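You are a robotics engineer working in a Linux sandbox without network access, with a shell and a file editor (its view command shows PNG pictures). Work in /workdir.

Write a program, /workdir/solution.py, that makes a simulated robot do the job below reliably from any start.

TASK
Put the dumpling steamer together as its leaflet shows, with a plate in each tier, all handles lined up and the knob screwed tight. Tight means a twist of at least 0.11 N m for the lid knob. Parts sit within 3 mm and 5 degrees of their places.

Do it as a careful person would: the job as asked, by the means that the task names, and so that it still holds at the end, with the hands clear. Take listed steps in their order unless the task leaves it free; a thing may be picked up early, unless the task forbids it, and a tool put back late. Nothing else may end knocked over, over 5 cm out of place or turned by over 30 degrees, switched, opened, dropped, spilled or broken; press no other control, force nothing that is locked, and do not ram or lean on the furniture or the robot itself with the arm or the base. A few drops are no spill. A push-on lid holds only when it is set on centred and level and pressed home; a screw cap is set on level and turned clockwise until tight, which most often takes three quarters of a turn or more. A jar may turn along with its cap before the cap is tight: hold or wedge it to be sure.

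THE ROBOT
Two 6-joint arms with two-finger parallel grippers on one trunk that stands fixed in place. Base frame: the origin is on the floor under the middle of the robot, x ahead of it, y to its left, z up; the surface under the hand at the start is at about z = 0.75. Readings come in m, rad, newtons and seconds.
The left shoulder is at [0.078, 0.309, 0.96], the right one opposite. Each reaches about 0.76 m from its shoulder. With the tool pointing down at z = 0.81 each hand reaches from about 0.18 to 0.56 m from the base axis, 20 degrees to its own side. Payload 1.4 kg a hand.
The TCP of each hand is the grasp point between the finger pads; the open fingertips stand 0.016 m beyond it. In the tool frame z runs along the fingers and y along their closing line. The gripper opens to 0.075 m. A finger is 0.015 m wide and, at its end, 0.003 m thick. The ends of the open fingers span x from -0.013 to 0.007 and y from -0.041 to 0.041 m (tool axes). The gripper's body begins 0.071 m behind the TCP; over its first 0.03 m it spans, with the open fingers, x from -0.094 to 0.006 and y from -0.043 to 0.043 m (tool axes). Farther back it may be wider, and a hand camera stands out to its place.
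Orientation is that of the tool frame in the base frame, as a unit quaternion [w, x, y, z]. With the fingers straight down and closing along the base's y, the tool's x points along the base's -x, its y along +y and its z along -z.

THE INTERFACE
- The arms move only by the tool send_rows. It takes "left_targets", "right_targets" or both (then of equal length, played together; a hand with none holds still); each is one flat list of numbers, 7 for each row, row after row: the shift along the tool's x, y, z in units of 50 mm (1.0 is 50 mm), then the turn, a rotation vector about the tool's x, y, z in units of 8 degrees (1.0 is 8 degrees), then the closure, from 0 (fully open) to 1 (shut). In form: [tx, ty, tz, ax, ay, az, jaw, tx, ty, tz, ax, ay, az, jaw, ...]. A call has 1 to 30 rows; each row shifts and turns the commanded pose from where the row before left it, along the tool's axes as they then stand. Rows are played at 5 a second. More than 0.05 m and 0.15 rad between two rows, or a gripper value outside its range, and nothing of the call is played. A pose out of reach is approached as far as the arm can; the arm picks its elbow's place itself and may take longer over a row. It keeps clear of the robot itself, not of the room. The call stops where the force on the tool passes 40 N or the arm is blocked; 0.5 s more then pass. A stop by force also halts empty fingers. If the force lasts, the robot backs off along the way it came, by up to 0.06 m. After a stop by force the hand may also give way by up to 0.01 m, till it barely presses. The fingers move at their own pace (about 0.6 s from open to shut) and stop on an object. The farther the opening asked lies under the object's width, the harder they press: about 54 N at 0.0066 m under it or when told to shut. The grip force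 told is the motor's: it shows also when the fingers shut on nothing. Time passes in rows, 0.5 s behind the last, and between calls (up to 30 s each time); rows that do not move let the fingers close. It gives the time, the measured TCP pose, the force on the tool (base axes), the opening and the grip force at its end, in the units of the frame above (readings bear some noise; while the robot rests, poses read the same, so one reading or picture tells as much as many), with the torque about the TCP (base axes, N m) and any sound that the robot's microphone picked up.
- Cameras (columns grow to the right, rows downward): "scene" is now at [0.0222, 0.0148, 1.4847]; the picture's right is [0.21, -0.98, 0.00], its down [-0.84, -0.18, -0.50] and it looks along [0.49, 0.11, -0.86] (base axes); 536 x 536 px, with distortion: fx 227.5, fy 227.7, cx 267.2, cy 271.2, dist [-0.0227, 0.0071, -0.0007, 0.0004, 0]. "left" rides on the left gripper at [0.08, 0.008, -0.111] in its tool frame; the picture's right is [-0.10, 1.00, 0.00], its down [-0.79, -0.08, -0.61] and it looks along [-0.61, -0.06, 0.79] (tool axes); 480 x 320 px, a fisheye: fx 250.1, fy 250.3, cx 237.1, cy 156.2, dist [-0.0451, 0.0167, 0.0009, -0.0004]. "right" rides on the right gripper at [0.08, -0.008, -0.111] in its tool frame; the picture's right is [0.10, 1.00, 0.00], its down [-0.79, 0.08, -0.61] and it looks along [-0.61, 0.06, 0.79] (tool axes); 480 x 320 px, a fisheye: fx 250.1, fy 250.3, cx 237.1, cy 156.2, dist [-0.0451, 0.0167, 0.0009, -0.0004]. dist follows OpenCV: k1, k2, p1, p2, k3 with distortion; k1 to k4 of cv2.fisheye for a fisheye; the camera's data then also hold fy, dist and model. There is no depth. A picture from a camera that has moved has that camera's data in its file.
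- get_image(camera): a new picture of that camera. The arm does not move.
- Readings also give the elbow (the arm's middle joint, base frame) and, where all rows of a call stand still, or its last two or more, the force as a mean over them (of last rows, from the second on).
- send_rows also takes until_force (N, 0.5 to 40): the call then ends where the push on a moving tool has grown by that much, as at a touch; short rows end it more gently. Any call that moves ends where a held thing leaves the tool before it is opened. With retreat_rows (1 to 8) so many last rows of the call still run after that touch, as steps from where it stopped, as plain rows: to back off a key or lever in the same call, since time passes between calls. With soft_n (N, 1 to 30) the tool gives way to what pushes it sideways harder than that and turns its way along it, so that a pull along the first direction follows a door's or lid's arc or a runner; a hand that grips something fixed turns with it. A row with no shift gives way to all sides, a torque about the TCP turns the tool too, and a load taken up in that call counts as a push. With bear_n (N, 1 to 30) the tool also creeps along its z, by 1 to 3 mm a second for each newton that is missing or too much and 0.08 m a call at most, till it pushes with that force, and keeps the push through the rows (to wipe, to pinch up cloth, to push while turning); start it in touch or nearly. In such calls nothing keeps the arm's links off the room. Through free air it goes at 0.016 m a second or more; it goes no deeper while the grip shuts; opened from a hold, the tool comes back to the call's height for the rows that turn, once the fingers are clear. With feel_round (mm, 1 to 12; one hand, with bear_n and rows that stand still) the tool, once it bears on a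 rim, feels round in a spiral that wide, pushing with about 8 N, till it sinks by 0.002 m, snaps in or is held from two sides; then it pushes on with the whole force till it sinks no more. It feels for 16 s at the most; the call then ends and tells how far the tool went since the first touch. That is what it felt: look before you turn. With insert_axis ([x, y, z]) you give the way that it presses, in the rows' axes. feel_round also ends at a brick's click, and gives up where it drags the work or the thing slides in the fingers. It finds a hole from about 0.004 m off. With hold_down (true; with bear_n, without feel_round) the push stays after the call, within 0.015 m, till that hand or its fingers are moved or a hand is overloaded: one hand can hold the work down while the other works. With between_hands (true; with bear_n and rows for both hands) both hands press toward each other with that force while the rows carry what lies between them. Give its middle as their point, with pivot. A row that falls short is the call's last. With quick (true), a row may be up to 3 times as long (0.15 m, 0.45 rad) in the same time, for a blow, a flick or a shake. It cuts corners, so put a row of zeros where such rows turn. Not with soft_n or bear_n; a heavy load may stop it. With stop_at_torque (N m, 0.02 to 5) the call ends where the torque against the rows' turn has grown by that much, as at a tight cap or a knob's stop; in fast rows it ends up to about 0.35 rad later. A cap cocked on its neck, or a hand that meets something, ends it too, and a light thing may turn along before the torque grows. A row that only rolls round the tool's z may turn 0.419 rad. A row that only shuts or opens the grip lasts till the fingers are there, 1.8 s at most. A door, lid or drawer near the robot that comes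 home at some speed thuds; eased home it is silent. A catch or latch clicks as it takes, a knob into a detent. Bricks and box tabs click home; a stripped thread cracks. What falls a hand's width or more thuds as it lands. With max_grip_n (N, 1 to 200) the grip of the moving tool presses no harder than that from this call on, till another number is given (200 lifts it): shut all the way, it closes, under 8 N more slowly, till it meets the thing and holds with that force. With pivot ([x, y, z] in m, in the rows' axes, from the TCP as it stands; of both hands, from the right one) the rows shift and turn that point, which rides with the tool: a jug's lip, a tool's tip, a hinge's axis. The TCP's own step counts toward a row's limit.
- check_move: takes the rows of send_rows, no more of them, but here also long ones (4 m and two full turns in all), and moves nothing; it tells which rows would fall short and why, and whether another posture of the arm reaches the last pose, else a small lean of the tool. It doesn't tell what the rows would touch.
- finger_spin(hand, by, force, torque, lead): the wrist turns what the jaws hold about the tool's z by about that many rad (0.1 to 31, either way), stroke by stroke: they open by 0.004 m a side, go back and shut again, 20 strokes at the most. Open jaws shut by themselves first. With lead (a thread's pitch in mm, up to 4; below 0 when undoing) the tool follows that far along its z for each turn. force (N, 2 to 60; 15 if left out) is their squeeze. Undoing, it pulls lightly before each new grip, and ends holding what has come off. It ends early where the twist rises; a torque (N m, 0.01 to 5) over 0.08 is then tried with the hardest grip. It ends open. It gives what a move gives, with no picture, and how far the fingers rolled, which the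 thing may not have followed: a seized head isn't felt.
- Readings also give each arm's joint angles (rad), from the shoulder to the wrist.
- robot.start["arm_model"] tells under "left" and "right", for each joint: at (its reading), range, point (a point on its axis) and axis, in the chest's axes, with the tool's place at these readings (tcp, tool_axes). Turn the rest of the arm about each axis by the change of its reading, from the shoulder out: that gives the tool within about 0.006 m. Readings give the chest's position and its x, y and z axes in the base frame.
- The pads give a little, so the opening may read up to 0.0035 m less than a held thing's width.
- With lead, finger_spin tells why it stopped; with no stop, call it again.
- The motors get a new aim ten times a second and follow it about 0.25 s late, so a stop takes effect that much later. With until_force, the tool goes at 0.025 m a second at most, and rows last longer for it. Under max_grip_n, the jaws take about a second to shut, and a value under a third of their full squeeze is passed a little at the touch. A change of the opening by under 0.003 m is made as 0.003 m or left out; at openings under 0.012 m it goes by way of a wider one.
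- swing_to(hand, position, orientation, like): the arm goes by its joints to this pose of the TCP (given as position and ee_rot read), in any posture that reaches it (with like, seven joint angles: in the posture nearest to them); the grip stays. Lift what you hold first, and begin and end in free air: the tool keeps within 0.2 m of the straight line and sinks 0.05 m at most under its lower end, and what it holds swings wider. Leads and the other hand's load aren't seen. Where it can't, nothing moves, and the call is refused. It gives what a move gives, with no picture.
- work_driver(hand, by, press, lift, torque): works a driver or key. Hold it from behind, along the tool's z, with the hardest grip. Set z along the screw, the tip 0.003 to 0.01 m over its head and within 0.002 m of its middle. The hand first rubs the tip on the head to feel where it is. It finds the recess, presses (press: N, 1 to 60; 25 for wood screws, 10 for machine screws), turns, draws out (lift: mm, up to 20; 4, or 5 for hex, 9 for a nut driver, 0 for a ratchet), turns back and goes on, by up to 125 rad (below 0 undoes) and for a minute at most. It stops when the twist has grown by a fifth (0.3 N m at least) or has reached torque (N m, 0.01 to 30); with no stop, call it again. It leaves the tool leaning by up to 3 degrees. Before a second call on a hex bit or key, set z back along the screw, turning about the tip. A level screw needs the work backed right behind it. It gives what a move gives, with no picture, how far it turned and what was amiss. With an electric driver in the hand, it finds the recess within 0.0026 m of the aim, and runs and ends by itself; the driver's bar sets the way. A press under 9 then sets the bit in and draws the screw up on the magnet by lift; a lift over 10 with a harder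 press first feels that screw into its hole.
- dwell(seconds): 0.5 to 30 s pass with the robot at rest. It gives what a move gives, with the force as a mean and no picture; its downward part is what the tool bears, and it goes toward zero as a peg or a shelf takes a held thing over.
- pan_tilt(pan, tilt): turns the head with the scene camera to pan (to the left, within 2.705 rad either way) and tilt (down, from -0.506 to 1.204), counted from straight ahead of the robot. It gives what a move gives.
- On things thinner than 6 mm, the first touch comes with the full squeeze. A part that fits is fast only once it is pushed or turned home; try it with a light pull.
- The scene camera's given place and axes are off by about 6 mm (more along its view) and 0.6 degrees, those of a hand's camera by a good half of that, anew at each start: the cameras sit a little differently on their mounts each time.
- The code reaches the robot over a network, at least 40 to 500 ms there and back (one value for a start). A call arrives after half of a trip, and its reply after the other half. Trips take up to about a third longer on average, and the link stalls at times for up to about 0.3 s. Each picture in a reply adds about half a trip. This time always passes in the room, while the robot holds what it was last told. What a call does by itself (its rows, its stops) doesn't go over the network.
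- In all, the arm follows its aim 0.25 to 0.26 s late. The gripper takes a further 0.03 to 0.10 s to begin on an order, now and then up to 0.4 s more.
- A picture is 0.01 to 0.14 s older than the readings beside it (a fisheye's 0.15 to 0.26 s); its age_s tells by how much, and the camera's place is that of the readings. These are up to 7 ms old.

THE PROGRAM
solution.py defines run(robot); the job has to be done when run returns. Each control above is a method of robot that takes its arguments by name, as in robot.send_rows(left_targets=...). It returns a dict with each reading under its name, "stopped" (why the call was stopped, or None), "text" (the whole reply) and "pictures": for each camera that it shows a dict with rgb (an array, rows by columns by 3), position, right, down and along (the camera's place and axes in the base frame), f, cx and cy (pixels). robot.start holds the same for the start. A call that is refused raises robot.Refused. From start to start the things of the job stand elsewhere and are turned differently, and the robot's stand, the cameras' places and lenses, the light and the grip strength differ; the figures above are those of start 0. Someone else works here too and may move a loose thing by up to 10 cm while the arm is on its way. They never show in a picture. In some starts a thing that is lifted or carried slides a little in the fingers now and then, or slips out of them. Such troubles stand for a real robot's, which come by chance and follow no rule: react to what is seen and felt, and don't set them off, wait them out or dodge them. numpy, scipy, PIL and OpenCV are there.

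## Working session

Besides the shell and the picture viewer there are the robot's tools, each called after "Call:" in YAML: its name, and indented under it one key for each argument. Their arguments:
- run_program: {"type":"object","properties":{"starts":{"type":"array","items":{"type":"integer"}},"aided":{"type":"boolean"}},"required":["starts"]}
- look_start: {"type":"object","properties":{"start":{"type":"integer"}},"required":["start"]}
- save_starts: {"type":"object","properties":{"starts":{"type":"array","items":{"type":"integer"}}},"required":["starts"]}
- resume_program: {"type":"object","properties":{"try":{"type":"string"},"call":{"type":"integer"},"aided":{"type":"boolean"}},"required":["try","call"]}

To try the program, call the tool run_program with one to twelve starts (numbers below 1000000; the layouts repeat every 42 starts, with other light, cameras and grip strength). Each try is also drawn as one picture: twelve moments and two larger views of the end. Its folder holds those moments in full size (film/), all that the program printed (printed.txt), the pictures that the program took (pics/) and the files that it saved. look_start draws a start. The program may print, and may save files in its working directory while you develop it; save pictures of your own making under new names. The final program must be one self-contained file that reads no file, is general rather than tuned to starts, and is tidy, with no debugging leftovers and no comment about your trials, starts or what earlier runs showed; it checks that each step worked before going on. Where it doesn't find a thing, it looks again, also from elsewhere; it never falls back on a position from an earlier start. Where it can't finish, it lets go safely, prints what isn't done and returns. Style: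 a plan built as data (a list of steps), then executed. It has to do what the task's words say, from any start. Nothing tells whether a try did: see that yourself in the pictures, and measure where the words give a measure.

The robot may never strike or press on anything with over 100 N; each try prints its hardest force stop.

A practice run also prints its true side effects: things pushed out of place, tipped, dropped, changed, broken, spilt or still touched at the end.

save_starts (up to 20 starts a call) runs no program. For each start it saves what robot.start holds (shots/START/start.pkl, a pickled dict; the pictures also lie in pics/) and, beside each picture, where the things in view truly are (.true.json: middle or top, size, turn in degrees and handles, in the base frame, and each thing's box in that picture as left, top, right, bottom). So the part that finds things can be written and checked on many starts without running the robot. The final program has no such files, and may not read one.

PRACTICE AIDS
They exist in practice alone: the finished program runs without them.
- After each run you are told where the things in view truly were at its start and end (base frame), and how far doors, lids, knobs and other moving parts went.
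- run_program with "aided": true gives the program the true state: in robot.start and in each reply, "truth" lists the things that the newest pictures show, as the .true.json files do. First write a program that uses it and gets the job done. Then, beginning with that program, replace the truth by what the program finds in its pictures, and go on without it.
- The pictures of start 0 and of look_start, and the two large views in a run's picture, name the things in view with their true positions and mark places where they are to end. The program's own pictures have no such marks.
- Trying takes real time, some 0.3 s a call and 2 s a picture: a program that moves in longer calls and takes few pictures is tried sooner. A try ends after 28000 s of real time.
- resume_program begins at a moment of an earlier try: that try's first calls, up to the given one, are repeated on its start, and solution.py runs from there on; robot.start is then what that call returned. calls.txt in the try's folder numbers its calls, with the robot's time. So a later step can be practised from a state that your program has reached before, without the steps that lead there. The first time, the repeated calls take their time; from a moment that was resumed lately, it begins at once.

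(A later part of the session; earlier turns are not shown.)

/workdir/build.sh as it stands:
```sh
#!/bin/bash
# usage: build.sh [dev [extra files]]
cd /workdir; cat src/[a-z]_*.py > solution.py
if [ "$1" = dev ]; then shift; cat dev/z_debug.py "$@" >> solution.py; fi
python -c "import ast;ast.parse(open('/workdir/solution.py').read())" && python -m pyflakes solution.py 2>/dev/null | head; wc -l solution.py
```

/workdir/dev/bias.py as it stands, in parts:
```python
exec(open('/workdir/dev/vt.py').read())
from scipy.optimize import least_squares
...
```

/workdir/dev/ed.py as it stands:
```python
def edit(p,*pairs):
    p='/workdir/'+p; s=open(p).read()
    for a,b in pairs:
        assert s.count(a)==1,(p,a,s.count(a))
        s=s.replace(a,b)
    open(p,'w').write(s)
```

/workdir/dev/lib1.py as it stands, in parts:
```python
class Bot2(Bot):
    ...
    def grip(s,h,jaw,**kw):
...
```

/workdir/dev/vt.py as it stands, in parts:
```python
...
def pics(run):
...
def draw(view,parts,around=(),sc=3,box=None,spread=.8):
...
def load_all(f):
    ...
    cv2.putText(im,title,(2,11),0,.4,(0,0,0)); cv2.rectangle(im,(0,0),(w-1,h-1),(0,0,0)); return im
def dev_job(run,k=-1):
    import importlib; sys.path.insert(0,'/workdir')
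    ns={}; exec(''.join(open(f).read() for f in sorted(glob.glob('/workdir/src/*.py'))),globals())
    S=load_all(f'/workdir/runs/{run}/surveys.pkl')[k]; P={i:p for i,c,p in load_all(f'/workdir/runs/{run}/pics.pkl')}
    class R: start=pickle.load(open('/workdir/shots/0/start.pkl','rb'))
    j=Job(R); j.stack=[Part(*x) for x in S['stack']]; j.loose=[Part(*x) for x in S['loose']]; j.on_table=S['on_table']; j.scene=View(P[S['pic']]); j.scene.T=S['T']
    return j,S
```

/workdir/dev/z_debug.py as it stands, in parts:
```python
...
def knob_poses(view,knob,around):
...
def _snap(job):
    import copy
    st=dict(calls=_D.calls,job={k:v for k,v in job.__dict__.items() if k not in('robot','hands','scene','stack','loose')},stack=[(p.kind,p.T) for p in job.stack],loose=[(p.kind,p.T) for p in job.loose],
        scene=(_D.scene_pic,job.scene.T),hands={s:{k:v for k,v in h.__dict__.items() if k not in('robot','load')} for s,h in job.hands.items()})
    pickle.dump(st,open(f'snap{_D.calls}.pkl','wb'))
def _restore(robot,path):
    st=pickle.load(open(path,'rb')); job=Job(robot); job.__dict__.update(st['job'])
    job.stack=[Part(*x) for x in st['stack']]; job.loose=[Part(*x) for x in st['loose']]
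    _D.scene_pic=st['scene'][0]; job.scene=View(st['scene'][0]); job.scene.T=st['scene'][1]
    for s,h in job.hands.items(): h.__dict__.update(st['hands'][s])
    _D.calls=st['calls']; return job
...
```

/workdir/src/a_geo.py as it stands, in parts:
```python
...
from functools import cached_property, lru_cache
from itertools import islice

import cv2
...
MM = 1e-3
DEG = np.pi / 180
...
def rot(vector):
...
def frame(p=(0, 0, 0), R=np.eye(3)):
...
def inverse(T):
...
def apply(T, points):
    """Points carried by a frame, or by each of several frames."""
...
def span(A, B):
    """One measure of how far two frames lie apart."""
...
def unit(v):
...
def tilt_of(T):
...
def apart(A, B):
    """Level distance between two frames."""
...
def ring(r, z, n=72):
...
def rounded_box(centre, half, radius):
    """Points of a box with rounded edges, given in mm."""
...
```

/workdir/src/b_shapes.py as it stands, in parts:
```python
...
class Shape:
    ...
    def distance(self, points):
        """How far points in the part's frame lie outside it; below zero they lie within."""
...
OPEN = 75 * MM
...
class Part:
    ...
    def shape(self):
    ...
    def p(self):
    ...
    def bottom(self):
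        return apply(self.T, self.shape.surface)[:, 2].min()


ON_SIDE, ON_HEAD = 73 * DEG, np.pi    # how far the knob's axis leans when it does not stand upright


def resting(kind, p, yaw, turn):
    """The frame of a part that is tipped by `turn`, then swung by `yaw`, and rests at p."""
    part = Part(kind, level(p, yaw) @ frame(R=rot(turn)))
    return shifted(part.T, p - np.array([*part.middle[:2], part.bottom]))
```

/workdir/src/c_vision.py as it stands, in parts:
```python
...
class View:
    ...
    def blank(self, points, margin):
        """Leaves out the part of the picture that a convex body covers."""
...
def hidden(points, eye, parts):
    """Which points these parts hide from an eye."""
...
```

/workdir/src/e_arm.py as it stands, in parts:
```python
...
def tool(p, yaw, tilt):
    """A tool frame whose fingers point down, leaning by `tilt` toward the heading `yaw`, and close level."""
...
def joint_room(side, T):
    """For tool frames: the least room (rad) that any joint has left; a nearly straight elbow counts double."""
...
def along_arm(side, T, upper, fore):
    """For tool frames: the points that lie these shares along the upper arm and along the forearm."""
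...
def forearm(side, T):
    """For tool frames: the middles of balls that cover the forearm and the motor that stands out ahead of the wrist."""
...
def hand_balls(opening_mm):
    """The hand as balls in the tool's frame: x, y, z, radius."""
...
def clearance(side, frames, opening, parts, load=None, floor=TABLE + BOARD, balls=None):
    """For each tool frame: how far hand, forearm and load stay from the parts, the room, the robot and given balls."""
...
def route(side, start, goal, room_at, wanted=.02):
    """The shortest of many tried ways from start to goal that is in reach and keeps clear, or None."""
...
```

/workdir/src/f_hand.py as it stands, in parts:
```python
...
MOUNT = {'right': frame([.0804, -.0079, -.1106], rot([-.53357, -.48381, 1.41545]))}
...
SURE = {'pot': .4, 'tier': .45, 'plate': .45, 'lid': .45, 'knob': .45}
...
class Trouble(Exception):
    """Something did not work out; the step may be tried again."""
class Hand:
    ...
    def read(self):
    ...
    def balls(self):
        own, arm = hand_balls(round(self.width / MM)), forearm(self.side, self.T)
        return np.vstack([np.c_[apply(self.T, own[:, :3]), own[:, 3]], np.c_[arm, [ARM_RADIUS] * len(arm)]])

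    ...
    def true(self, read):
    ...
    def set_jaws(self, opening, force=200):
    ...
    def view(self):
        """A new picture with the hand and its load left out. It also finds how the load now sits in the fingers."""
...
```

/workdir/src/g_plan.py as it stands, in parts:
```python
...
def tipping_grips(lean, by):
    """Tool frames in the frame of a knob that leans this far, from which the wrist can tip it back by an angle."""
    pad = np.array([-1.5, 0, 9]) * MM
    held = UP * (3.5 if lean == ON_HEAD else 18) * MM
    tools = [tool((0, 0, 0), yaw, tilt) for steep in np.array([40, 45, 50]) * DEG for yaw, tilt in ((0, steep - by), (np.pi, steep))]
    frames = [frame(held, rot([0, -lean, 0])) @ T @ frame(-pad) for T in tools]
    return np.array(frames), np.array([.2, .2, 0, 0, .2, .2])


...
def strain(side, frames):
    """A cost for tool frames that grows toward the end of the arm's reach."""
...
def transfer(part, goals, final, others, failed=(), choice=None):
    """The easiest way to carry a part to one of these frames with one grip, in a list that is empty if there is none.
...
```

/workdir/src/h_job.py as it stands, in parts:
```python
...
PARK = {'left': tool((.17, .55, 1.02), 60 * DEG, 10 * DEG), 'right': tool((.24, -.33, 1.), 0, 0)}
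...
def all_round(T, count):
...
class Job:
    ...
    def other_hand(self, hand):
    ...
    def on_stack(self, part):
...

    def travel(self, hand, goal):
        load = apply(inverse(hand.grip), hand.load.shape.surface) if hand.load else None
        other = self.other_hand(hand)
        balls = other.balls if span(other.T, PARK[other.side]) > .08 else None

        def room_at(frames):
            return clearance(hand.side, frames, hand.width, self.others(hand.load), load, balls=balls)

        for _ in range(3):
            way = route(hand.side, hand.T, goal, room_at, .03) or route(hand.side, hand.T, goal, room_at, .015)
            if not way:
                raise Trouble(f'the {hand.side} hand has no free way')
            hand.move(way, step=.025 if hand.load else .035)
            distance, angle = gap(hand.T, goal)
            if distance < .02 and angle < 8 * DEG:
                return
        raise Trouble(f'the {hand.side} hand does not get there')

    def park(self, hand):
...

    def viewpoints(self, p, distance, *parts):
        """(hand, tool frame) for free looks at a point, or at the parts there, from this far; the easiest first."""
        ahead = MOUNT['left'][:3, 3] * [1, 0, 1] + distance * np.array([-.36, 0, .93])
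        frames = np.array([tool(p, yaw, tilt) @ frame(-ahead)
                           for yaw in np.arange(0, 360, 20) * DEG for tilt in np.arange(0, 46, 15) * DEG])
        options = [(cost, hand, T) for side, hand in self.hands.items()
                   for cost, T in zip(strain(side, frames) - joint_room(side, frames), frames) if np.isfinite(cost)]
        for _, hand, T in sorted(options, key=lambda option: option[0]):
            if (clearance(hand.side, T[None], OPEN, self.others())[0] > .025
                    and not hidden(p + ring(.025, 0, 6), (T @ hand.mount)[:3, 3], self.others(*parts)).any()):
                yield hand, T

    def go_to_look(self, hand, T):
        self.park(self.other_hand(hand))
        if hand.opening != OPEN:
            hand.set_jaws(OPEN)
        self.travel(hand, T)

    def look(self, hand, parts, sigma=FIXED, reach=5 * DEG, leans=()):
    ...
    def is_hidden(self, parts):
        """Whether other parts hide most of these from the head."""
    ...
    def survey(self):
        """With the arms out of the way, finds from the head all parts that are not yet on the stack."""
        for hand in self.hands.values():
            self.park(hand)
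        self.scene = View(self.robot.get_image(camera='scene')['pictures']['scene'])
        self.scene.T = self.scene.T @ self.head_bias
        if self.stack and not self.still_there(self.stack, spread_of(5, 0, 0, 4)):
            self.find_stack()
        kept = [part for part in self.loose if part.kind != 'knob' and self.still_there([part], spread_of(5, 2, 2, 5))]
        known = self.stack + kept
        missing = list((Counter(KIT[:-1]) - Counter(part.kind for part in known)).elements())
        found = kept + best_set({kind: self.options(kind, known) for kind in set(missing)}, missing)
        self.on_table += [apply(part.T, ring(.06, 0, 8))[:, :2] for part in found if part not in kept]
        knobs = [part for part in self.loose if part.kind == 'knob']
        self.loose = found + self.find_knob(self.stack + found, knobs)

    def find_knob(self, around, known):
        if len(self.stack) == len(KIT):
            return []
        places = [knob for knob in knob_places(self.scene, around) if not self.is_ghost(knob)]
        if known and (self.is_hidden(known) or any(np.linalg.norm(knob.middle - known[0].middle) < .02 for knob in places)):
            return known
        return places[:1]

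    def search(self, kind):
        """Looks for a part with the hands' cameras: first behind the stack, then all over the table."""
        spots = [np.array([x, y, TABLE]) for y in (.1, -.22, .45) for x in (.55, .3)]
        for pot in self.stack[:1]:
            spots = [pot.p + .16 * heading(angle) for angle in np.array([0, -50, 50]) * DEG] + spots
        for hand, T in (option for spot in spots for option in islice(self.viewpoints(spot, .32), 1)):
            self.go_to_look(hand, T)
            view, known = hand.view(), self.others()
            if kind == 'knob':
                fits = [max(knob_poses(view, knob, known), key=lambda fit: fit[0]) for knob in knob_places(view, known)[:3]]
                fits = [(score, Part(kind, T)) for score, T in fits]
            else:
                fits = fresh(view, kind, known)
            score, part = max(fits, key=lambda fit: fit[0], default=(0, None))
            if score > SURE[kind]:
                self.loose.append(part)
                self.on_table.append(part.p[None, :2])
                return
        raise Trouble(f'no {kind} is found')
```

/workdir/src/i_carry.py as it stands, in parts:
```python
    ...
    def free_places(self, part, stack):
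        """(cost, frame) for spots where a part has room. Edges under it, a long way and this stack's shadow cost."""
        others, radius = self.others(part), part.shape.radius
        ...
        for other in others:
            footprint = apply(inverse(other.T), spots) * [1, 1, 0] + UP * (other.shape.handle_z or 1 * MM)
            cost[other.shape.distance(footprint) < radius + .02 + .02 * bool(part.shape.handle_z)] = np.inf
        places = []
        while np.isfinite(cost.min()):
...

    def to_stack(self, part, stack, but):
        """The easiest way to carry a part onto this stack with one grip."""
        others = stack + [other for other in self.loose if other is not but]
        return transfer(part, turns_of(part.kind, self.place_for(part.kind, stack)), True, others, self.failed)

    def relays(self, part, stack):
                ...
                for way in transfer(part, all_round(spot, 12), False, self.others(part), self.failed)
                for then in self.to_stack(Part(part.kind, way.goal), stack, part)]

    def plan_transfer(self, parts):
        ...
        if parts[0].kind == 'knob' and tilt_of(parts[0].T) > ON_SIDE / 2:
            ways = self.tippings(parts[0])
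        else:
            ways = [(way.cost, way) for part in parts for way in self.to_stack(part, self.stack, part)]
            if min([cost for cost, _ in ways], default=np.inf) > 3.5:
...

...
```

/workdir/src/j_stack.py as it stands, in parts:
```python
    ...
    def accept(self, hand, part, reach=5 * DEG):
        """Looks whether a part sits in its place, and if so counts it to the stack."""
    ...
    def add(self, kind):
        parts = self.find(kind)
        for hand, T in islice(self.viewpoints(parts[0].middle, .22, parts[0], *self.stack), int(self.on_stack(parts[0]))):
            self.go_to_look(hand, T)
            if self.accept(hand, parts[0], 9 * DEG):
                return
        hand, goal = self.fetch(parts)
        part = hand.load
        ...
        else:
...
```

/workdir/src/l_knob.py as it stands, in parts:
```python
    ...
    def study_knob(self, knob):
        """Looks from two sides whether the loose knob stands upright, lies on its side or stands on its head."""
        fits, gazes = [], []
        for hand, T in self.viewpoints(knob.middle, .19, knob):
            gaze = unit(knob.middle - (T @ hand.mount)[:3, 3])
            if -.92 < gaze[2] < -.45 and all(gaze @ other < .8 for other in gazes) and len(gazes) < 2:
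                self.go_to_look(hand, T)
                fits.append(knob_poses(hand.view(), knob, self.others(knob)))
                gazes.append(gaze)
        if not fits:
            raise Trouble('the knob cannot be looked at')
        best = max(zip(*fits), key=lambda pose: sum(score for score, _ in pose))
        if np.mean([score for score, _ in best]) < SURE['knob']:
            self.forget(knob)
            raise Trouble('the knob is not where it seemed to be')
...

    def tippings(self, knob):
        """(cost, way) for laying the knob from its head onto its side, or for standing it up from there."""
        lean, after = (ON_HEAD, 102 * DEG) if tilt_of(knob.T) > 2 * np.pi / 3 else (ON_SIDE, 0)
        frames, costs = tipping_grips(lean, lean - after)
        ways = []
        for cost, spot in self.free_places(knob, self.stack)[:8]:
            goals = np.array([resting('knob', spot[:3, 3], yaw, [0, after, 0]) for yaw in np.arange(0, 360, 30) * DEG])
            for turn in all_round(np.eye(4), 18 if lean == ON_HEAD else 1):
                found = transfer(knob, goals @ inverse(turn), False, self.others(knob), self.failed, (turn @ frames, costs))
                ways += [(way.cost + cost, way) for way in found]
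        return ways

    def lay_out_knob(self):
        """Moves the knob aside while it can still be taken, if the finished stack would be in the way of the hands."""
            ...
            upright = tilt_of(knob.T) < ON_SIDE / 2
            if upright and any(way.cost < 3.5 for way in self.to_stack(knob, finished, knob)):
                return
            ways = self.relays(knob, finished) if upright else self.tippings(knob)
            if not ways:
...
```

View /tmp/c.png

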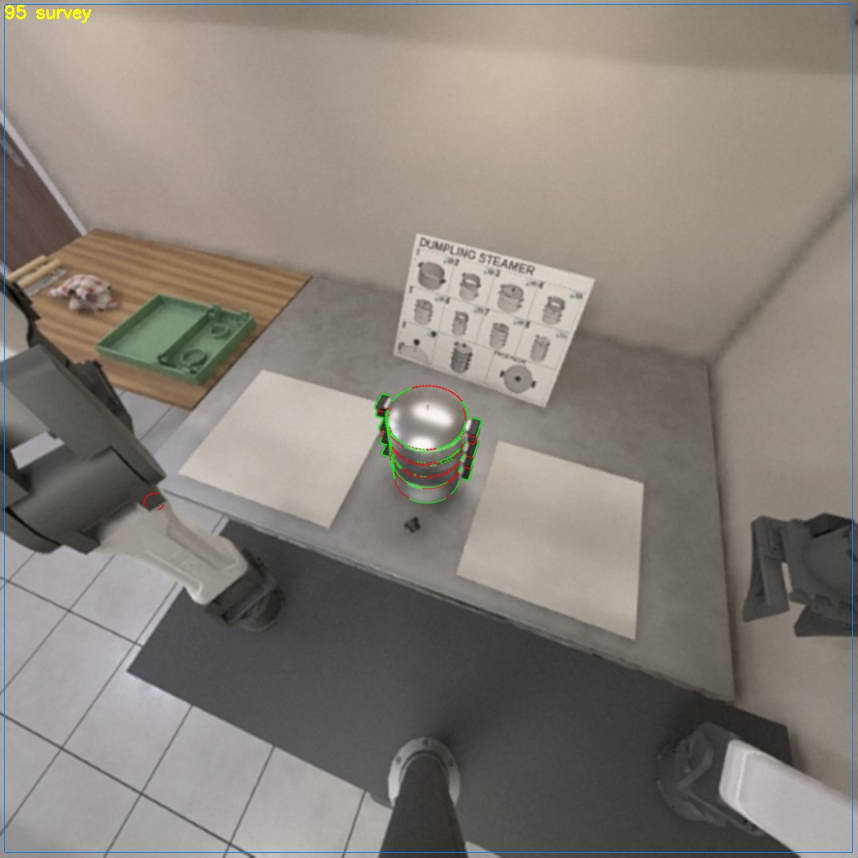

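```bash
cd /workdir && cat > /tmp/e.py <<'EOF'
exec(open('dev/ed.py').read())
edit('src/b_shapes.py',
('''        return apply(self.T, self.shape.surface)[:, 2].min()
''','''        return apply(self.T, self.shape.surface)[:, 2].min()

    def if_at(self, T, planner, *arguments):
        """What a planner would find for this part if it lay at T."""
        before, self.T = self.T, T
        found = planner(self, *arguments)
        self.T = before
        return found
'''))
edit('src/f_hand.py',
('''        own, arm = hand_balls(round(self.width / MM)), forearm(self.side, self.T)
''','''        own = hand_balls(round(self.width / MM))
        arm = np.vstack([forearm(self.side, self.T), along_arm(self.side, self.T, np.linspace(0, 1, 5), 0)])
'''))
edit('src/h_job.py',
('''    def travel(self, hand, goal):
        load = apply(inverse(hand.grip), hand.load.shape.surface) if hand.load else None
        other = self.other_hand(hand)
        balls = other.balls if span(other.T, PARK[other.side]) > .08 else None

        def room_at(frames):
            return clearance(hand.side, frames, hand.width, self.others(hand.load), load, balls=balls)

        for _ in range(3):
            way = route(hand.side, hand.T, goal, room_at, .03) or route(hand.side, hand.T, goal, room_at, .015)
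''','''    def free_way(self, hand, goal, balls=None):
        load = apply(inverse(hand.grip), hand.load.shape.surface) if hand.load else None

        def room_at(frames):
            return clearance(hand.side, frames, hand.width, self.others(hand.load), load, balls=balls)

        return route(hand.side, hand.T, goal, room_at, .03) or route(hand.side, hand.T, goal, room_at, .015)

    def travel(self, hand, goal):
        other = self.other_hand(hand)
        for _ in range(3):
            way = self.free_way(hand, goal, other.balls if span(other.T, PARK[other.side]) > .08 else None)
'''),
('''    def viewpoints(self, p, distance, *parts):
        """(hand, tool frame) for free looks at a point, or at the parts there, from this far; the easiest first."""
        ahead = MOUNT['left'][:3, 3] * [1, 0, 1] + distance * np.array([-.36, 0, .93])
        frames = np.array([tool(p, yaw, tilt) @ frame(-ahead)
                           for yaw in np.arange(0, 360, 20) * DEG for tilt in np.arange(0, 46, 15) * DEG])
        options = [(cost, hand, T) for side, hand in self.hands.items()
                   for cost, T in zip(strain(side, frames) - joint_room(side, frames), frames) if np.isfinite(cost)]
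        for _, hand, T in sorted(options, key=lambda option: option[0]):
            if (clearance(hand.side, T[None], OPEN, self.others())[0] > .025
                    and not hidden(p + ring(.025, 0, 6), (T @ hand.mount)[:3, 3], self.others(*parts)).any()):
                yield hand, T

    def go_to_look(self, hand, T):
        self.park(self.other_hand(hand))
        if hand.opening != OPEN:
            hand.set_jaws(OPEN)
        self.travel(hand, T)
''','''    def go_to_look(self, p, distance, parts=(), suits=lambda gaze: True):
        """Brings a hand's camera where it sees a point, or the parts there, from about this far and along a gaze that suits.

        Returns that hand, or None if there is no such place."""
        poses = list(itertools.product((1, 1.25, 1.6), (0, -.4, .4), np.arange(0, 360, 20) * DEG, np.arange(0, 46, 15) * DEG))
        frames = np.array([tool(p, yaw, tilt) @ frame(MOUNT['left'][:3, 3] * [-1, 0, -1] + far * distance * unit([.36, aside, -.93]))
                           for far, aside, yaw, tilt in poses])
        costs = np.array([2 * far + abs(aside) for far, aside, _, _ in poses])
        options = [(cost, hand, T) for side, hand in self.hands.items()
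                   for cost, T in zip(costs + strain(side, frames) - joint_room(side, frames), frames) if np.isfinite(cost)]
        for _, hand, T in sorted(options, key=lambda option: option[0]):
            eye = (T @ hand.mount)[:3, 3]
            if (suits(unit(p - eye)) and clearance(hand.side, T[None], OPEN, self.others())[0] > .025
                    and not hidden(p + ring(.02, 0, 6), eye, self.others(*parts)).any() and self.free_way(hand, T)):
                self.park(self.other_hand(hand))
                if hand.opening != OPEN:
                    hand.set_jaws(OPEN)
                self.travel(hand, T)
                return hand
        return None
'''),
('''        self.scene.T = self.scene.T @ self.head_bias
''','''        self.scene.T = self.scene.T @ self.head_bias
        for *middle, radius in np.vstack([hand.balls for hand in self.hands.values()]):
            if radius:
                self.scene.blank(middle + rounded_box(0, 1, 1) / MM * radius, 2)
'''),
('''        if known and (self.is_hidden(known) or any(np.linalg.norm(knob.middle - known[0].middle) < .02 for knob in places)):
            return known
        return places[:1]
''','''        for knob in known:
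            if self.is_hidden(known) or any(np.linalg.norm(place.middle - knob.middle) < .03 for place in places):
                return known
            places.sort(key=lambda place: apart(place.T, knob.T) > .13)
        return places[:1]
'''),
('''        for hand, T in (option for spot in spots for option in islice(self.viewpoints(spot, .32), 1)):
            self.go_to_look(hand, T)
''','''        for hand in filter(None, (self.go_to_look(spot, .3) for spot in spots)):
'''))
edit('src/j_stack.py',
('''        for hand, T in islice(self.viewpoints(parts[0].middle, .22, parts[0], *self.stack), int(self.on_stack(parts[0]))):
            self.go_to_look(hand, T)
            if self.accept(hand, parts[0], 9 * DEG):
                return
''','''        hand = self.on_stack(parts[0]) and self.go_to_look(parts[0].middle, .22, self.stack + parts[:1])
        if hand and self.accept(hand, parts[0], 9 * DEG):
            return
'''))
edit('src/a_geo.py',('from itertools import islice\n',''))
edit('src/i_carry.py',
('''    def to_stack(self, part, stack, but):
        """The easiest way to carry a part onto this stack with one grip."""
        others = stack + [other for other in self.loose if other is not but]
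''','''    def to_stack(self, part, stack):
        """The easiest way to carry a part onto this stack with one grip."""
        others = stack + [other for other in self.loose if other is not part]
'''),
('self.to_stack(Part(part.kind, way.goal), stack, part)]','part.if_at(way.goal, self.to_stack, stack)]'),
('ways = self.tippings(parts[0])','ways = self.tippings(parts[0], self.stack)'),
('self.to_stack(part, self.stack, part)]','self.to_stack(part, self.stack)]'),
('''            cost[other.shape.distance(footprint) < radius + .02 + .02 * bool(part.shape.handle_z)] = np.inf
''','''            room = other.shape.distance(footprint) - radius
            cost[room < .02 + .02 * bool(part.shape.handle_z)] = np.inf
            cost += (part.kind == 'knob') * np.maximum(.12 - room, 0) * (25 if other is stack[0] else 5)
'''))
edit('src/l_knob.py',
('''        """Looks from two sides whether the loose knob stands upright, lies on its side or stands on its head."""
        fits, gazes = [], []
        for hand, T in self.viewpoints(knob.middle, .19, knob):
            gaze = unit(knob.middle - (T @ hand.mount)[:3, 3])
            if -.92 < gaze[2] < -.45 and all(gaze @ other < .8 for other in gazes) and len(gazes) < 2:
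                self.go_to_look(hand, T)
                fits.append(knob_poses(hand.view(), knob, self.others(knob)))
                gazes.append(gaze)
        if not fits:
            raise Trouble('the knob cannot be looked at')
        best = max(zip(*fits), key=lambda pose: sum(score for score, _ in pose))
        if np.mean([score for score, _ in best]) < SURE['knob']:
''','''        """Looks aslant whether the loose knob stands upright, lies on its side or stands on its head; in doubt from two sides."""
        fits, gazes = [], []
        for _ in range(2):
            hand = self.go_to_look(knob.middle, .19, [knob], lambda gaze: -.87 < gaze[2] < -.45 and all(gaze @ g < .85 for g in gazes))
            if not hand:
                break
            gazes.append(unit(knob.middle - (hand.T @ hand.mount)[:3, 3]))
            fits.append(knob_poses(hand.view(), knob, self.others(knob)))
            scores = [score for score, _ in fits[0]]
            if max(scores[:2]) > sorted(scores)[-2] + .25:
                break
        if not fits:
            return
        best = max(zip(*fits), key=lambda pose: sum(score for score, _ in pose))
        if np.mean([score for score, _ in best]) < SURE['knob']:
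'''),
('''    def tippings(self, knob):
        """(cost, way) for laying the knob from its head onto its side, or for standing it up from there."""
''','''    def tippings(self, knob, stack, places=None):
        """(cost, way) for laying the knob from its head onto its side, or for standing it up from there.

        The cost includes that of the move that has to follow."""
'''),
('''        for cost, spot in self.free_places(knob, self.stack)[:8]:
''','''        for cost, spot in places or self.free_places(knob, stack)[:10]:
'''),
('''                found = transfer(knob, goals @ inverse(turn), False, self.others(knob), self.failed, (turn @ frames, costs))
                ways += [(way.cost + cost, way) for way in found]
        return ways
''','''                for way in transfer(knob, goals @ inverse(turn), False, self.others(knob), self.failed, (turn @ frames, costs)):
                    ways.append((way.cost + cost, way, spot))
        totals = []
        for cost, way, spot in sorted(ways, key=lambda way: way[0])[:40]:
            T = resting('knob', spot[:3, 3], np.arctan2(way.goal[1, 2], way.goal[0, 2]), [0, min(after, ON_SIDE), 0])
            then = ([cost for cost, _ in knob.if_at(T, self.tippings, stack, [(0, spot)])] if after
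                    else [way.cost for way in knob.if_at(T, self.to_stack, stack)])
            totals.append((cost + min(then, default=6), way))
        return totals
'''),
('self.to_stack(knob, finished, knob))','self.to_stack(knob, finished))'),
('else self.tippings(knob)','else self.tippings(knob, finished)'))
edit('dev/z_debug.py',
("if k not in('robot','hands','scene','stack','loose')},","if k not in('robot','hands','scene','stack','loose','ghosts')},ghosts=[(p.kind,p.T) for p in job.ghosts],"),
("job.loose=[Part(*x) for x in st['loose']]\n","job.loose=[Part(*x) for x in st['loose']]; job.ghosts=[Part(*x) for x in st.get('ghosts',[])]\n"))
edit('dev/vt.py',("def dev_job(run,k=-1):\n","def dev_job(rn,k=-1):\n"),("S=load_all(f'/workdir/runs/{run}/surveys.pkl')[k]; P={i:p for i,c,p in load_all(f'/workdir/runs/{run}/pics.pkl')}","S=load_all(f'/workdir/runs/{rn}/surveys.pkl')[k]; P={i:p for i,c,p in load_all(f'/workdir/runs/{rn}/pics.pkl')}"),
("    return j,S","""    for s,h in j.hands.items():
        h.mount=S['hands'][s][0]; h.readings[s+'_position']=PARK[s][:3,3]; h.readings[s+'_ee_rot']=np.roll(Rotation.from_matrix(PARK[s][:3,:3]).as_quat(),1)
    return j,S"""))
EOF
python /tmp/e.py && cat > dev/x5.py <<'EOF'
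exec(open('/workdir/dev/vt.py').read())
import time
for rn in ['025_start20','025_start23','025_start21','025_start34']:
  for k in (5,-1):
    j,s=dev_job(rn,k)
    knob=[p for p in j.loose if p.kind=='knob'][0]
    print(rn,k,len(j.stack),j.stack[0].p,knob.p)
    got=[]
    j.travel=lambda h,T: got.append((h.side,T)); gazes=[]
    for _ in range(2):
        t=time.time(); h=j.go_to_look(knob.middle,.19,[knob],lambda gaze: -.87 < gaze[2] < -.45 and all(gaze @ g < .85 for g in gazes))
        if not h: print('  none',time.time()-t); break
        T=got[-1][1]; eye=(T@h.mount)[:3,3]; gazes.append(unit(knob.middle-eye)); print('  ',h.side,T[:3,3],gazes[-1],np.linalg.norm(knob.middle-eye).round(2),round(time.time()-t,1))
    if rn[-2:] in('21','34') and k==-1:
        for lean in (ON_HEAD,ON_SIDE):
            knob.T=resting('knob',[*knob.p[:2],.754],0,[0,lean,0]); t=time.time(); w=j.tippings(knob,j.stack)
            print('  tippings',len(w),round(time.time()-t,1),[(round(c,1),x.side,x.goal[:2,3]) for c,x in sorted(w,key=lambda a:a[0])[:3]])
v=j.scene
for *middle, radius in np.vstack([hand.balls for hand in j.hands.values()]):
    if radius: v.blank(middle + rounded_box(0, 1, 1) / MM * radius, 2)
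im=draw(v,[],sc=2)
for n in range(40):
    for t in json.load(open(f'/workdir/shots/{n}/pics/000_scene.true.json')) if False else []: pass
cv2.imwrite('/tmp/c.png',cv2.resize(im,None,fx=.7,fy=.7,interpolation=cv2.INTER_AREA))
EOF
python dev/x5.py; ls shots/1 shots/1/pics
```

```text
025_start20 5 3 [0.36 0.11 0.75] [0.2  0.07 0.75]
   right [0.23 0.   0.83] [ 0.39  0.55 -0.74] 0.19 0.1
   left [0.23 0.14 0.83] [ 0.36 -0.57 -0.74] 0.19 0.6
025_start20 -1 8 [0.36 0.11 0.75] [0.2  0.07 0.75]
   right [ 0.26 -0.01  0.85] [ 0.03  0.82 -0.57] 0.24 0.3
   right [ 0.2  -0.02  0.87] [ 0.34  0.38 -0.86] 0.24 0.3
025_start23 5 3 [0.48 0.17 0.75] [0.61 0.13 0.75]
   left [0.55 0.23 0.91] [ 0.37 -0.68 -0.63] 0.31 0.1
   left [0.56 0.05 0.85] [ 0.73  0.34 -0.6 ] 0.24 0.1
025_start23 -1 8 [0.48 0.17 0.75] [0.61 0.13 0.75]
   left [0.61 0.28 0.89] [ 0.3  -0.76 -0.58] 0.31 0.2
  none 0.10480666160583496
025_start21 5 4 [0.4  0.1  0.75] [ 0.21 -0.1   0.75]
   right [ 0.27 -0.09  0.83] [-0.49  0.45 -0.74] 0.19 0.1
   right [ 0.21 -0.03  0.83] [ 0.55 -0.34 -0.77] 0.19 0.1
025_start21 -1 8 [0.4  0.1  0.75] [ 0.21 -0.1   0.75]
   right [ 0.27 -0.09  0.83] [-0.49  0.45 -0.74] 0.19 0.1
   right [ 0.21 -0.03  0.83] [ 0.55 -0.34 -0.77] 0.19 0.1
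  tippings 40 1.7 [(np.float64(0.9), 'left', array([0.34, 0.34])), (np.float64(0.9), 'left', array([0.34, 0.34])), (np.float64(0.9), 'left', array([ 0.31, -0.1 ]))]
  tippings 10 0.4 [(np.float64(0.7), 'right', array([ 0.32, -0.12])), (np.float64(0.8), 'right', array([ 0.4 , -0.14])), (np.float64(1.0), 'right', array([ 0.35, -0.17]))]
025_start34 5 4 [0.42 0.16 0.75] [ 0.41 -0.32  0.75]
   right [ 0.39 -0.34  0.84] [ 0.55  0.53 -0.64] 0.19 0.1
   right [ 0.4  -0.3   0.84] [ 0.43 -0.63 -0.64] 0.19 0.1
025_start34 -1 8 [0.42 0.16 0.75] [0.29 0.14 0.75]
   left [0.27 0.08 0.83] [ 0.63  0.12 -0.77] 0.19 0.2
   right [0.26 0.09 0.87] [ 0.35  0.68 -0.64] 0.24 0.1
  tippings 40 3.0 [(np.float64(0.7), 'left', array([ 0.29, -0.  ])), (np.float64(0.8), 'left', array([ 0.29, -0.  ])), (np.float64(0.8), 'left', array([ 0.3 , -0.05]))]
  tippings 0 0.3 []
shots/1:
pics
start.pkl

shots/1/pics:
000_left.json
000_left.png
000_left.true.json
000_right.json
000_right.png
000_right.true.json
000_scene.json
000_scene.png
000_scene.true.json
```

View /tmp/c.png

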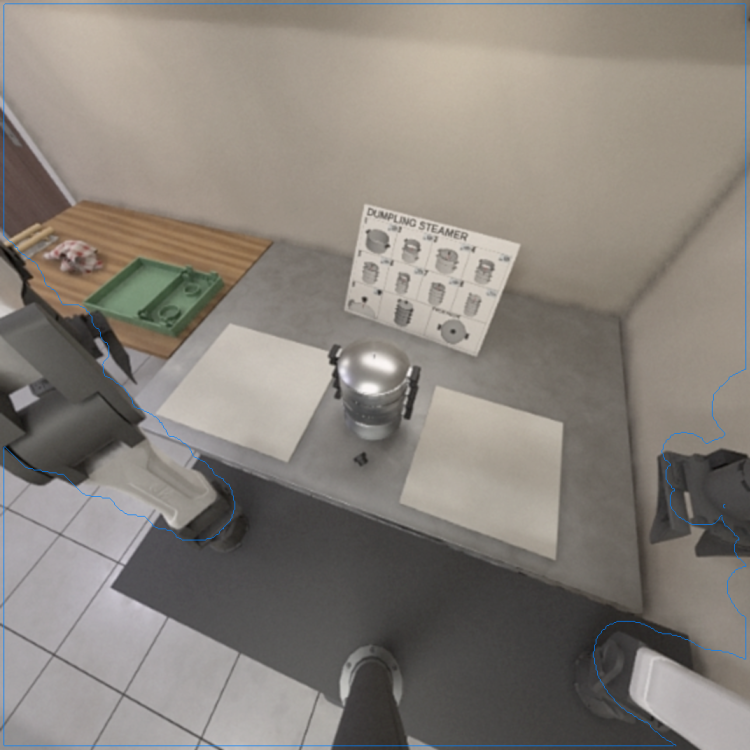

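```bash
cd /workdir && cat > /tmp/e.py <<'EOF'
exec(open('dev/ed.py').read())
edit('src/h_job.py',('''            if radius:
                self.scene.blank(middle + rounded_box(0, 1, 1) / MM * radius, 2)
''','''            self.scene.blank(middle + rounded_box(0, 1, 1) / MM * max(radius, .01), 2)
'''))
edit('src/g_plan.py',('''    tools = [tool((0, 0, 0), yaw, tilt) for steep in np.array([40, 45, 50]) * DEG for yaw, tilt in ((0, steep - by), (np.pi, steep))]
    frames = [frame(held, rot([0, -lean, 0])) @ T @ frame(-pad) for T in tools]
    return np.array(frames), np.array([.2, .2, 0, 0, .2, .2])
''','''    tilts = np.arange(-38 * DEG, 51 * DEG - by, 5 * DEG)
    tools = [tool((0, 0, 0), yaw, tilt + more) for tilt in tilts for yaw, more in ((0, 0), (np.pi, by))]
    frames = [frame(held, rot([0, -lean, 0])) @ T @ frame(-pad) for T in tools]
    return np.array(frames), np.repeat(((tilts + by / 2 - 6 * DEG) / (15 * DEG)) ** 2, 2)
'''))
s=open('src/l_knob.py').read()
a=s.index('    def tippings'); b=s.index('    def lay_out_knob')
s=s[:a]+'''    def tippings(self, knob, stack, lean, after, places):
        """(cost, way) for changing the knob's lean and setting it down; the cost includes the moves that must follow."""
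        frames, costs = tipping_grips(lean, lean - after)
        ways = []
        for cost, spot in places:
            goals = np.array([resting('knob', spot[:3, 3], yaw, [0, after, 0]) for yaw in np.arange(0, 360, 30) * DEG])
            for turn in all_round(np.eye(4), 18 if lean == ON_HEAD else 1):
                for way in transfer(knob, goals @ inverse(turn), False, self.others(knob), self.failed, (turn @ frames, costs)):
                    ways.append((way.cost + cost + 1.5, way, spot))
        totals = []
        for cost, way, spot in sorted(ways, key=lambda way: way[0])[:30]:
            T = resting('knob', spot[:3, 3], np.arctan2(way.goal[1, 2], way.goal[0, 2]), [0, min(after, ON_SIDE), 0])
            then = ([cost for cost, _ in knob.if_at(T, self.tippings, stack, ON_SIDE, 0, [(0, spot)])] if after
                    else [way.cost for way in knob.if_at(T, self.to_stack, stack)])
            totals.append((cost + min(then, default=8), way))
        return totals

    def rightings(self, knob, stack):
        """(cost, way) for the next move of a knob that is not upright: from its head onto its side, from there up or aside."""
        steps = [(ON_HEAD, 102 * DEG)] if tilt_of(knob.T) > 2 * np.pi / 3 else [(ON_SIDE, 0), (ON_SIDE, ON_SIDE)]
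        places = self.free_places(knob, stack)[:10]
        return [way for step in steps for way in self.tippings(knob, stack, *step, places)]

'''+s[b:]
open('src/l_knob.py','w').write(s)
edit('src/l_knob.py',('else self.tippings(knob, finished)','else self.rightings(knob, finished)'))
edit('src/i_carry.py',('ways = self.tippings(parts[0], self.stack)','ways = self.rightings(parts[0], self.stack)'))
edit('dev/x5.py',('j.tippings(knob,j.stack)','j.rightings(knob,j.stack)'))
EOF
python /tmp/e.py && python dev/x5.py | grep tipp; ls runs/025_start{20,21,23,34}/snap*; grep -h 'STEP knob' runs/025_start{20,21,23,34}/trace.txt
```

```text
  tippings 30 1.5 [(np.float64(3.8), 'left', array([0.31, 0.29])), (np.float64(3.9), 'left', array([0.34, 0.34])), (np.float64(3.9), 'left', array([0.34, 0.34]))]
  tippings 20 0.8 [(np.float64(2.3), 'right', array([ 0.32, -0.12])), (np.float64(2.4), 'right', array([ 0.4 , -0.14])), (np.float64(2.5), 'right', array([ 0.35, -0.17]))]
  tippings 30 2.6 [(np.float64(3.8), 'left', array([ 0.29, -0.  ])), (np.float64(3.8), 'left', array([ 0.34, -0.04])), (np.float64(3.8), 'left', array([ 0.29, -0.  ]))]
  tippings 0 0.8 []
runs/025_start20/snap105.pkl
runs/025_start20/snap109.pkl
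runs/025_start20/snap141.pkl
runs/025_start20/snap15.pkl
runs/025_start20/snap172.pkl
runs/025_start20/snap176.pkl
runs/025_start20/snap205.pkl
runs/025_start20/snap233.pkl
runs/025_start20/snap237.pkl
runs/025_start20/snap243.pkl
runs/025_start20/snap43.pkl
runs/025_start20/snap47.pkl
runs/025_start20/snap75.pkl
runs/025_start20/snap83.pkl
runs/025_start21/snap102.pkl
runs/025_start21/snap107.pkl
runs/025_start21/snap14.pkl
runs/025_start21/snap141.pkl
runs/025_start21/snap169.pkl
runs/025_start21/snap173.pkl
runs/025_start21/snap203.pkl
runs/025_start21/snap231.pkl
runs/025_start21/snap235.pkl
runs/025_start21/snap242.pkl
runs/025_start21/snap40.pkl
runs/025_start21/snap44.pkl
runs/025_start21/snap76.pkl
runs/025_start21/snap78.pkl
runs/025_start23/snap105.pkl
runs/025_start23/snap109.pkl
runs/025_start23/snap136.pkl
runs/025_start23/snap14.pkl
runs/025_start23/snap161.pkl
runs/025_start23/snap165.pkl
runs/025_start23/snap231.pkl
runs/025_start23/snap265.pkl
runs/025_start23/snap269.pkl
runs/025_start23/snap275.pkl
runs/025_start23/snap40.pkl
runs/025_start23/snap44.pkl
runs/025_start23/snap69.pkl
runs/025_start23/snap77.pkl
runs/025_start34/snap102.pkl
runs/025_start34/snap106.pkl
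runs/025_start34/snap137.pkl
runs/025_start34/snap14.pkl
runs/025_start34/snap162.pkl
runs/025_start34/snap166.pkl
runs/025_start34/snap227.pkl
runs/025_start34/snap257.pkl
runs/025_start34/snap261.pkl
runs/025_start34/snap298.pkl
runs/025_start34/snap40.pkl
runs/025_start34/snap44.pkl
runs/025_start34/snap73.pkl
runs/025_start34/snap75.pkl
 139.2 c75 STEP knob within reach
 448.0 c237 STEP knob on the stud
 125.9 c76 STEP knob within reach
 402.0 c235 STEP knob on the stud
 139.4 c69 STEP knob within reach
 534.8 c269 STEP knob on the stud
 143.1 c73 STEP knob within reach
 525.1 c261 STEP knob on the stud
```

```bash
cd /workdir && ./build.sh dev
```

```text
2043 solution.py
```

Call:
run_program:
  starts: [21,34,20,23]
  aided: true

```text
start 21: the program ran to its end; ended at 476 s after 243 calls; force stops 0; side effects: none; picture: runs/026_start21/film.png
truly, at the start (base frame, m): steamer pot middle [0.403, 0.097, 0.785], turned -91.0 degrees; steamer tier middle [0.315, 0.34, 0.784], turned -62.0 degrees; perforated plate middle [0.375, -0.092, 0.77], turned -97.0 degrees; steamer tier middle [0.485, 0.34, 0.784], turned -62.0 degrees; perforated plate middle [0.548, -0.152, 0.77], turned -101.0 degrees; steamer tier middle [0.315, 0.53, 0.784], turned -62.0 degrees; perforated plate middle [0.345, -0.349, 0.77], turned -66.0 degrees; steamer lid middle [0.485, 0.53, 0.78], turned -62.0 degrees; lid knob middle [0.211, -0.105, 0.762], turned 146.0 degrees; tier board middle [0.4, 0.435, 0.754], turned -90.0 degrees; plate board middle [0.419, -0.201, 0.754], turned -91.0 degrees
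truly, at the end (base frame, m): steamer pot middle [0.403, 0.097, 0.785], turned -91.0 degrees; steamer tier middle [0.406, 0.097, 0.92], turned -92.0 degrees; steamer tier middle [0.404, 0.096, 0.878], turned -92.0 degrees; steamer tier middle [0.404, 0.096, 0.836], turned -92.0 degrees; steamer lid middle [0.407, 0.097, 0.958], turned -91.0 degrees; lid knob middle [0.211, -0.105, 0.762], turned 146.0 degrees; plate board middle [0.419, -0.201, 0.754], turned -91.0 degrees; tier board middle [0.4, 0.435, 0.754], turned -90.0 degrees
knob on the stud: the knob is not where it seemed to be
knob on the stud: the knob is not where it seemed to be
knob on the stud: no knob is within reach
knob on the stud: no knob is within reach
knob on the stud: no knob is within reach
Not done: knob on the stud; screw the knob tight; line up all handles; hands clear
time 456.3 calls 243 pics 84 cpu 114

start 34: the program ran to its end; ended at 727 s after 329 calls; force stops 0; side effects: none; picture: runs/026_start34/film.png
truly, at the start (base frame, m): steamer pot middle [0.421, 0.163, 0.785], turned -89.0 degrees; steamer tier middle [0.315, 0.39, 0.784], turned -62.0 degrees; perforated plate middle [0.272, -0.031, 0.77], turned 80.0 degrees; steamer tier middle [0.485, 0.39, 0.784], turned -62.0 degrees; perforated plate middle [0.543, -0.117, 0.77], turned 62.0 degrees; steamer tier middle [0.315, 0.58, 0.784], turned -62.0 degrees; perforated plate middle [0.264, -0.24, 0.77], turned -35.0 degrees; steamer lid middle [0.547, 0.605, 0.78], turned 2.0 degrees; lid knob middle [0.424, -0.329, 0.762], turned -10.0 degrees; plate board middle [0.392, -0.122, 0.754], turned -91.0 degrees; tier board middle [0.4, 0.485, 0.754], turned -90.0 degrees
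truly, at the end (base frame, m): steamer pot middle [0.421, 0.163, 0.785], turned -89.0 degrees; steamer tier middle [0.422, 0.162, 0.836], turned -89.0 degrees; steamer tier middle [0.422, 0.161, 0.878], turned -89.0 degrees; steamer tier middle [0.424, 0.162, 0.92], turned -88.0 degrees; steamer lid middle [0.425, 0.161, 0.958], turned -88.0 degrees; lid knob middle [0.29, -0.024, 0.774], turned 25.0 degrees; tier board middle [0.4, 0.485, 0.754], turned -90.0 degrees; plate board middle [0.392, -0.121, 0.754], turned -91.0 degrees
plate in the third tier: the plate is not in the right hand
knob on the stud: the knob is not where it seemed to be
knob on the stud: the knob is not where it seemed to be
knob on the stud: the knob is not where it seemed to be
knob on the stud: no knob is within reach
knob on the stud: no knob is within reach
Not done: knob on the stud; screw the knob tight; line up all handles; hands clear
time 715.9 calls 329 pics 107 cpu 127

start 20: the program ran to its end; ended at 568 s after 252 calls; force stops 0; side effects: none; picture: runs/026_start20/film.png
truly, at the start (base frame, m): steamer pot middle [0.362, 0.111, 0.785], turned -96.0 degrees; steamer tier middle [0.265, 0.34, 0.784], turned -62.0 degrees; perforated plate middle [0.28, -0.111, 0.77], turned -1.0 degrees; steamer tier middle [0.514, 0.308, 0.783], turned -173.0 degrees; perforated plate middle [0.438, -0.333, 0.77], turned -157.0 degrees; steamer tier middle [0.254, 0.6, 0.784], turned -65.0 degrees; perforated plate middle [0.247, -0.312, 0.77], turned -22.0 degrees; steamer lid middle [0.505, 0.546, 0.78], turned -69.0 degrees; lid knob middle [0.209, 0.071, 0.762], turned 169.0 degrees; tier board middle [0.35, 0.435, 0.754], turned -90.0 degrees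; plate board middle [0.374, -0.18, 0.754], turned -92.0 degrees
truly, at the end (base frame, m): steamer pot middle [0.362, 0.111, 0.785], turned -96.0 degrees; steamer tier middle [0.365, 0.112, 0.878], turned -97.0 degrees; steamer tier middle [0.365, 0.113, 0.92], turned 84.0 degrees; steamer tier middle [0.363, 0.112, 0.836], turned -96.0 degrees; steamer lid middle [0.366, 0.112, 0.958], turned -96.0 degrees; lid knob middle [0.209, 0.071, 0.762], turned 169.0 degrees; plate board middle [0.374, -0.18, 0.754], turned -92.0 degrees; tier board middle [0.35, 0.435, 0.754], turned -90.0 degrees
knob within reach: the knob is not where it seemed to be
knob within reach: the knob is not where it seemed to be
knob on the stud: the knob is not where it seemed to be
knob on the stud: no knob is within reach
knob on the stud: no knob is within reach
knob on the stud: no knob is within reach
knob on the stud: no knob is within reach
Not done: knob on the stud; screw the knob tight; line up all handles; hands clear
time 529.6 calls 252 pics 89 cpu 141

start 23: the program ran to its end; ended at 732 s after 337 calls; force stops 0; side effects: none; picture: runs/026_start23/film.png
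truly, at the start (base frame, m): steamer pot middle [0.475, 0.168, 0.785], turned -90.0 degrees; steamer tier middle [0.365, 0.39, 0.784], turned -62.0 degrees; perforated plate middle [0.357, -0.03, 0.77], turned 149.0 degrees; steamer tier middle [0.535, 0.39, 0.784], turned -62.0 degrees; perforated plate middle [0.532, -0.043, 0.77], turned -90.0 degrees; steamer tier middle [0.365, 0.58, 0.784], turned -62.0 degrees; perforated plate middle [0.472, -0.246, 0.77], turned 173.0 degrees; steamer lid middle [0.535, 0.58, 0.78], turned -62.0 degrees; lid knob middle [0.612, 0.134, 0.762], turned 176.0 degrees; plate board middle [0.45, -0.125, 0.754], turned -90.0 degrees; tier board middle [0.45, 0.485, 0.754], turned -90.0 degrees
truly, at the end (base frame, m): steamer pot middle [0.474, 0.165, 0.785], turned -91.0 degrees; steamer tier middle [0.475, 0.163, 0.92], turned -91.0 degrees; steamer tier middle [0.476, 0.163, 0.878], turned -91.0 degrees; steamer tier middle [0.475, 0.164, 0.836], turned -91.0 degrees; steamer lid middle [0.476, 0.163, 0.958], turned -92.0 degrees; lid knob middle [0.612, 0.134, 0.762], turned 176.0 degrees; plate board middle [0.45, -0.125, 0.754], turned -90.0 degrees; tier board middle [0.45, 0.485, 0.754], turned -90.0 degrees
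plate in the first tier: the plate does not lie as expected
plate in the third tier: the plate is not in the right hand
plate in the third tier: the left hand stopped in row 5 (left hand): the held thing left the tool; the commanded pose is now the measured one
lid: the lid does not sit in its place
knob on the stud: no knob is within reach
knob on the stud: no knob is within reach
knob on the stud: no knob is within reach
knob on the stud: no knob is within reach
knob on the stud: no knob is within reach
Not done: knob on the stud; screw the knob tight; line up all handles; hands clear
time 699.3 calls 337 pics 114 cpu 148
```

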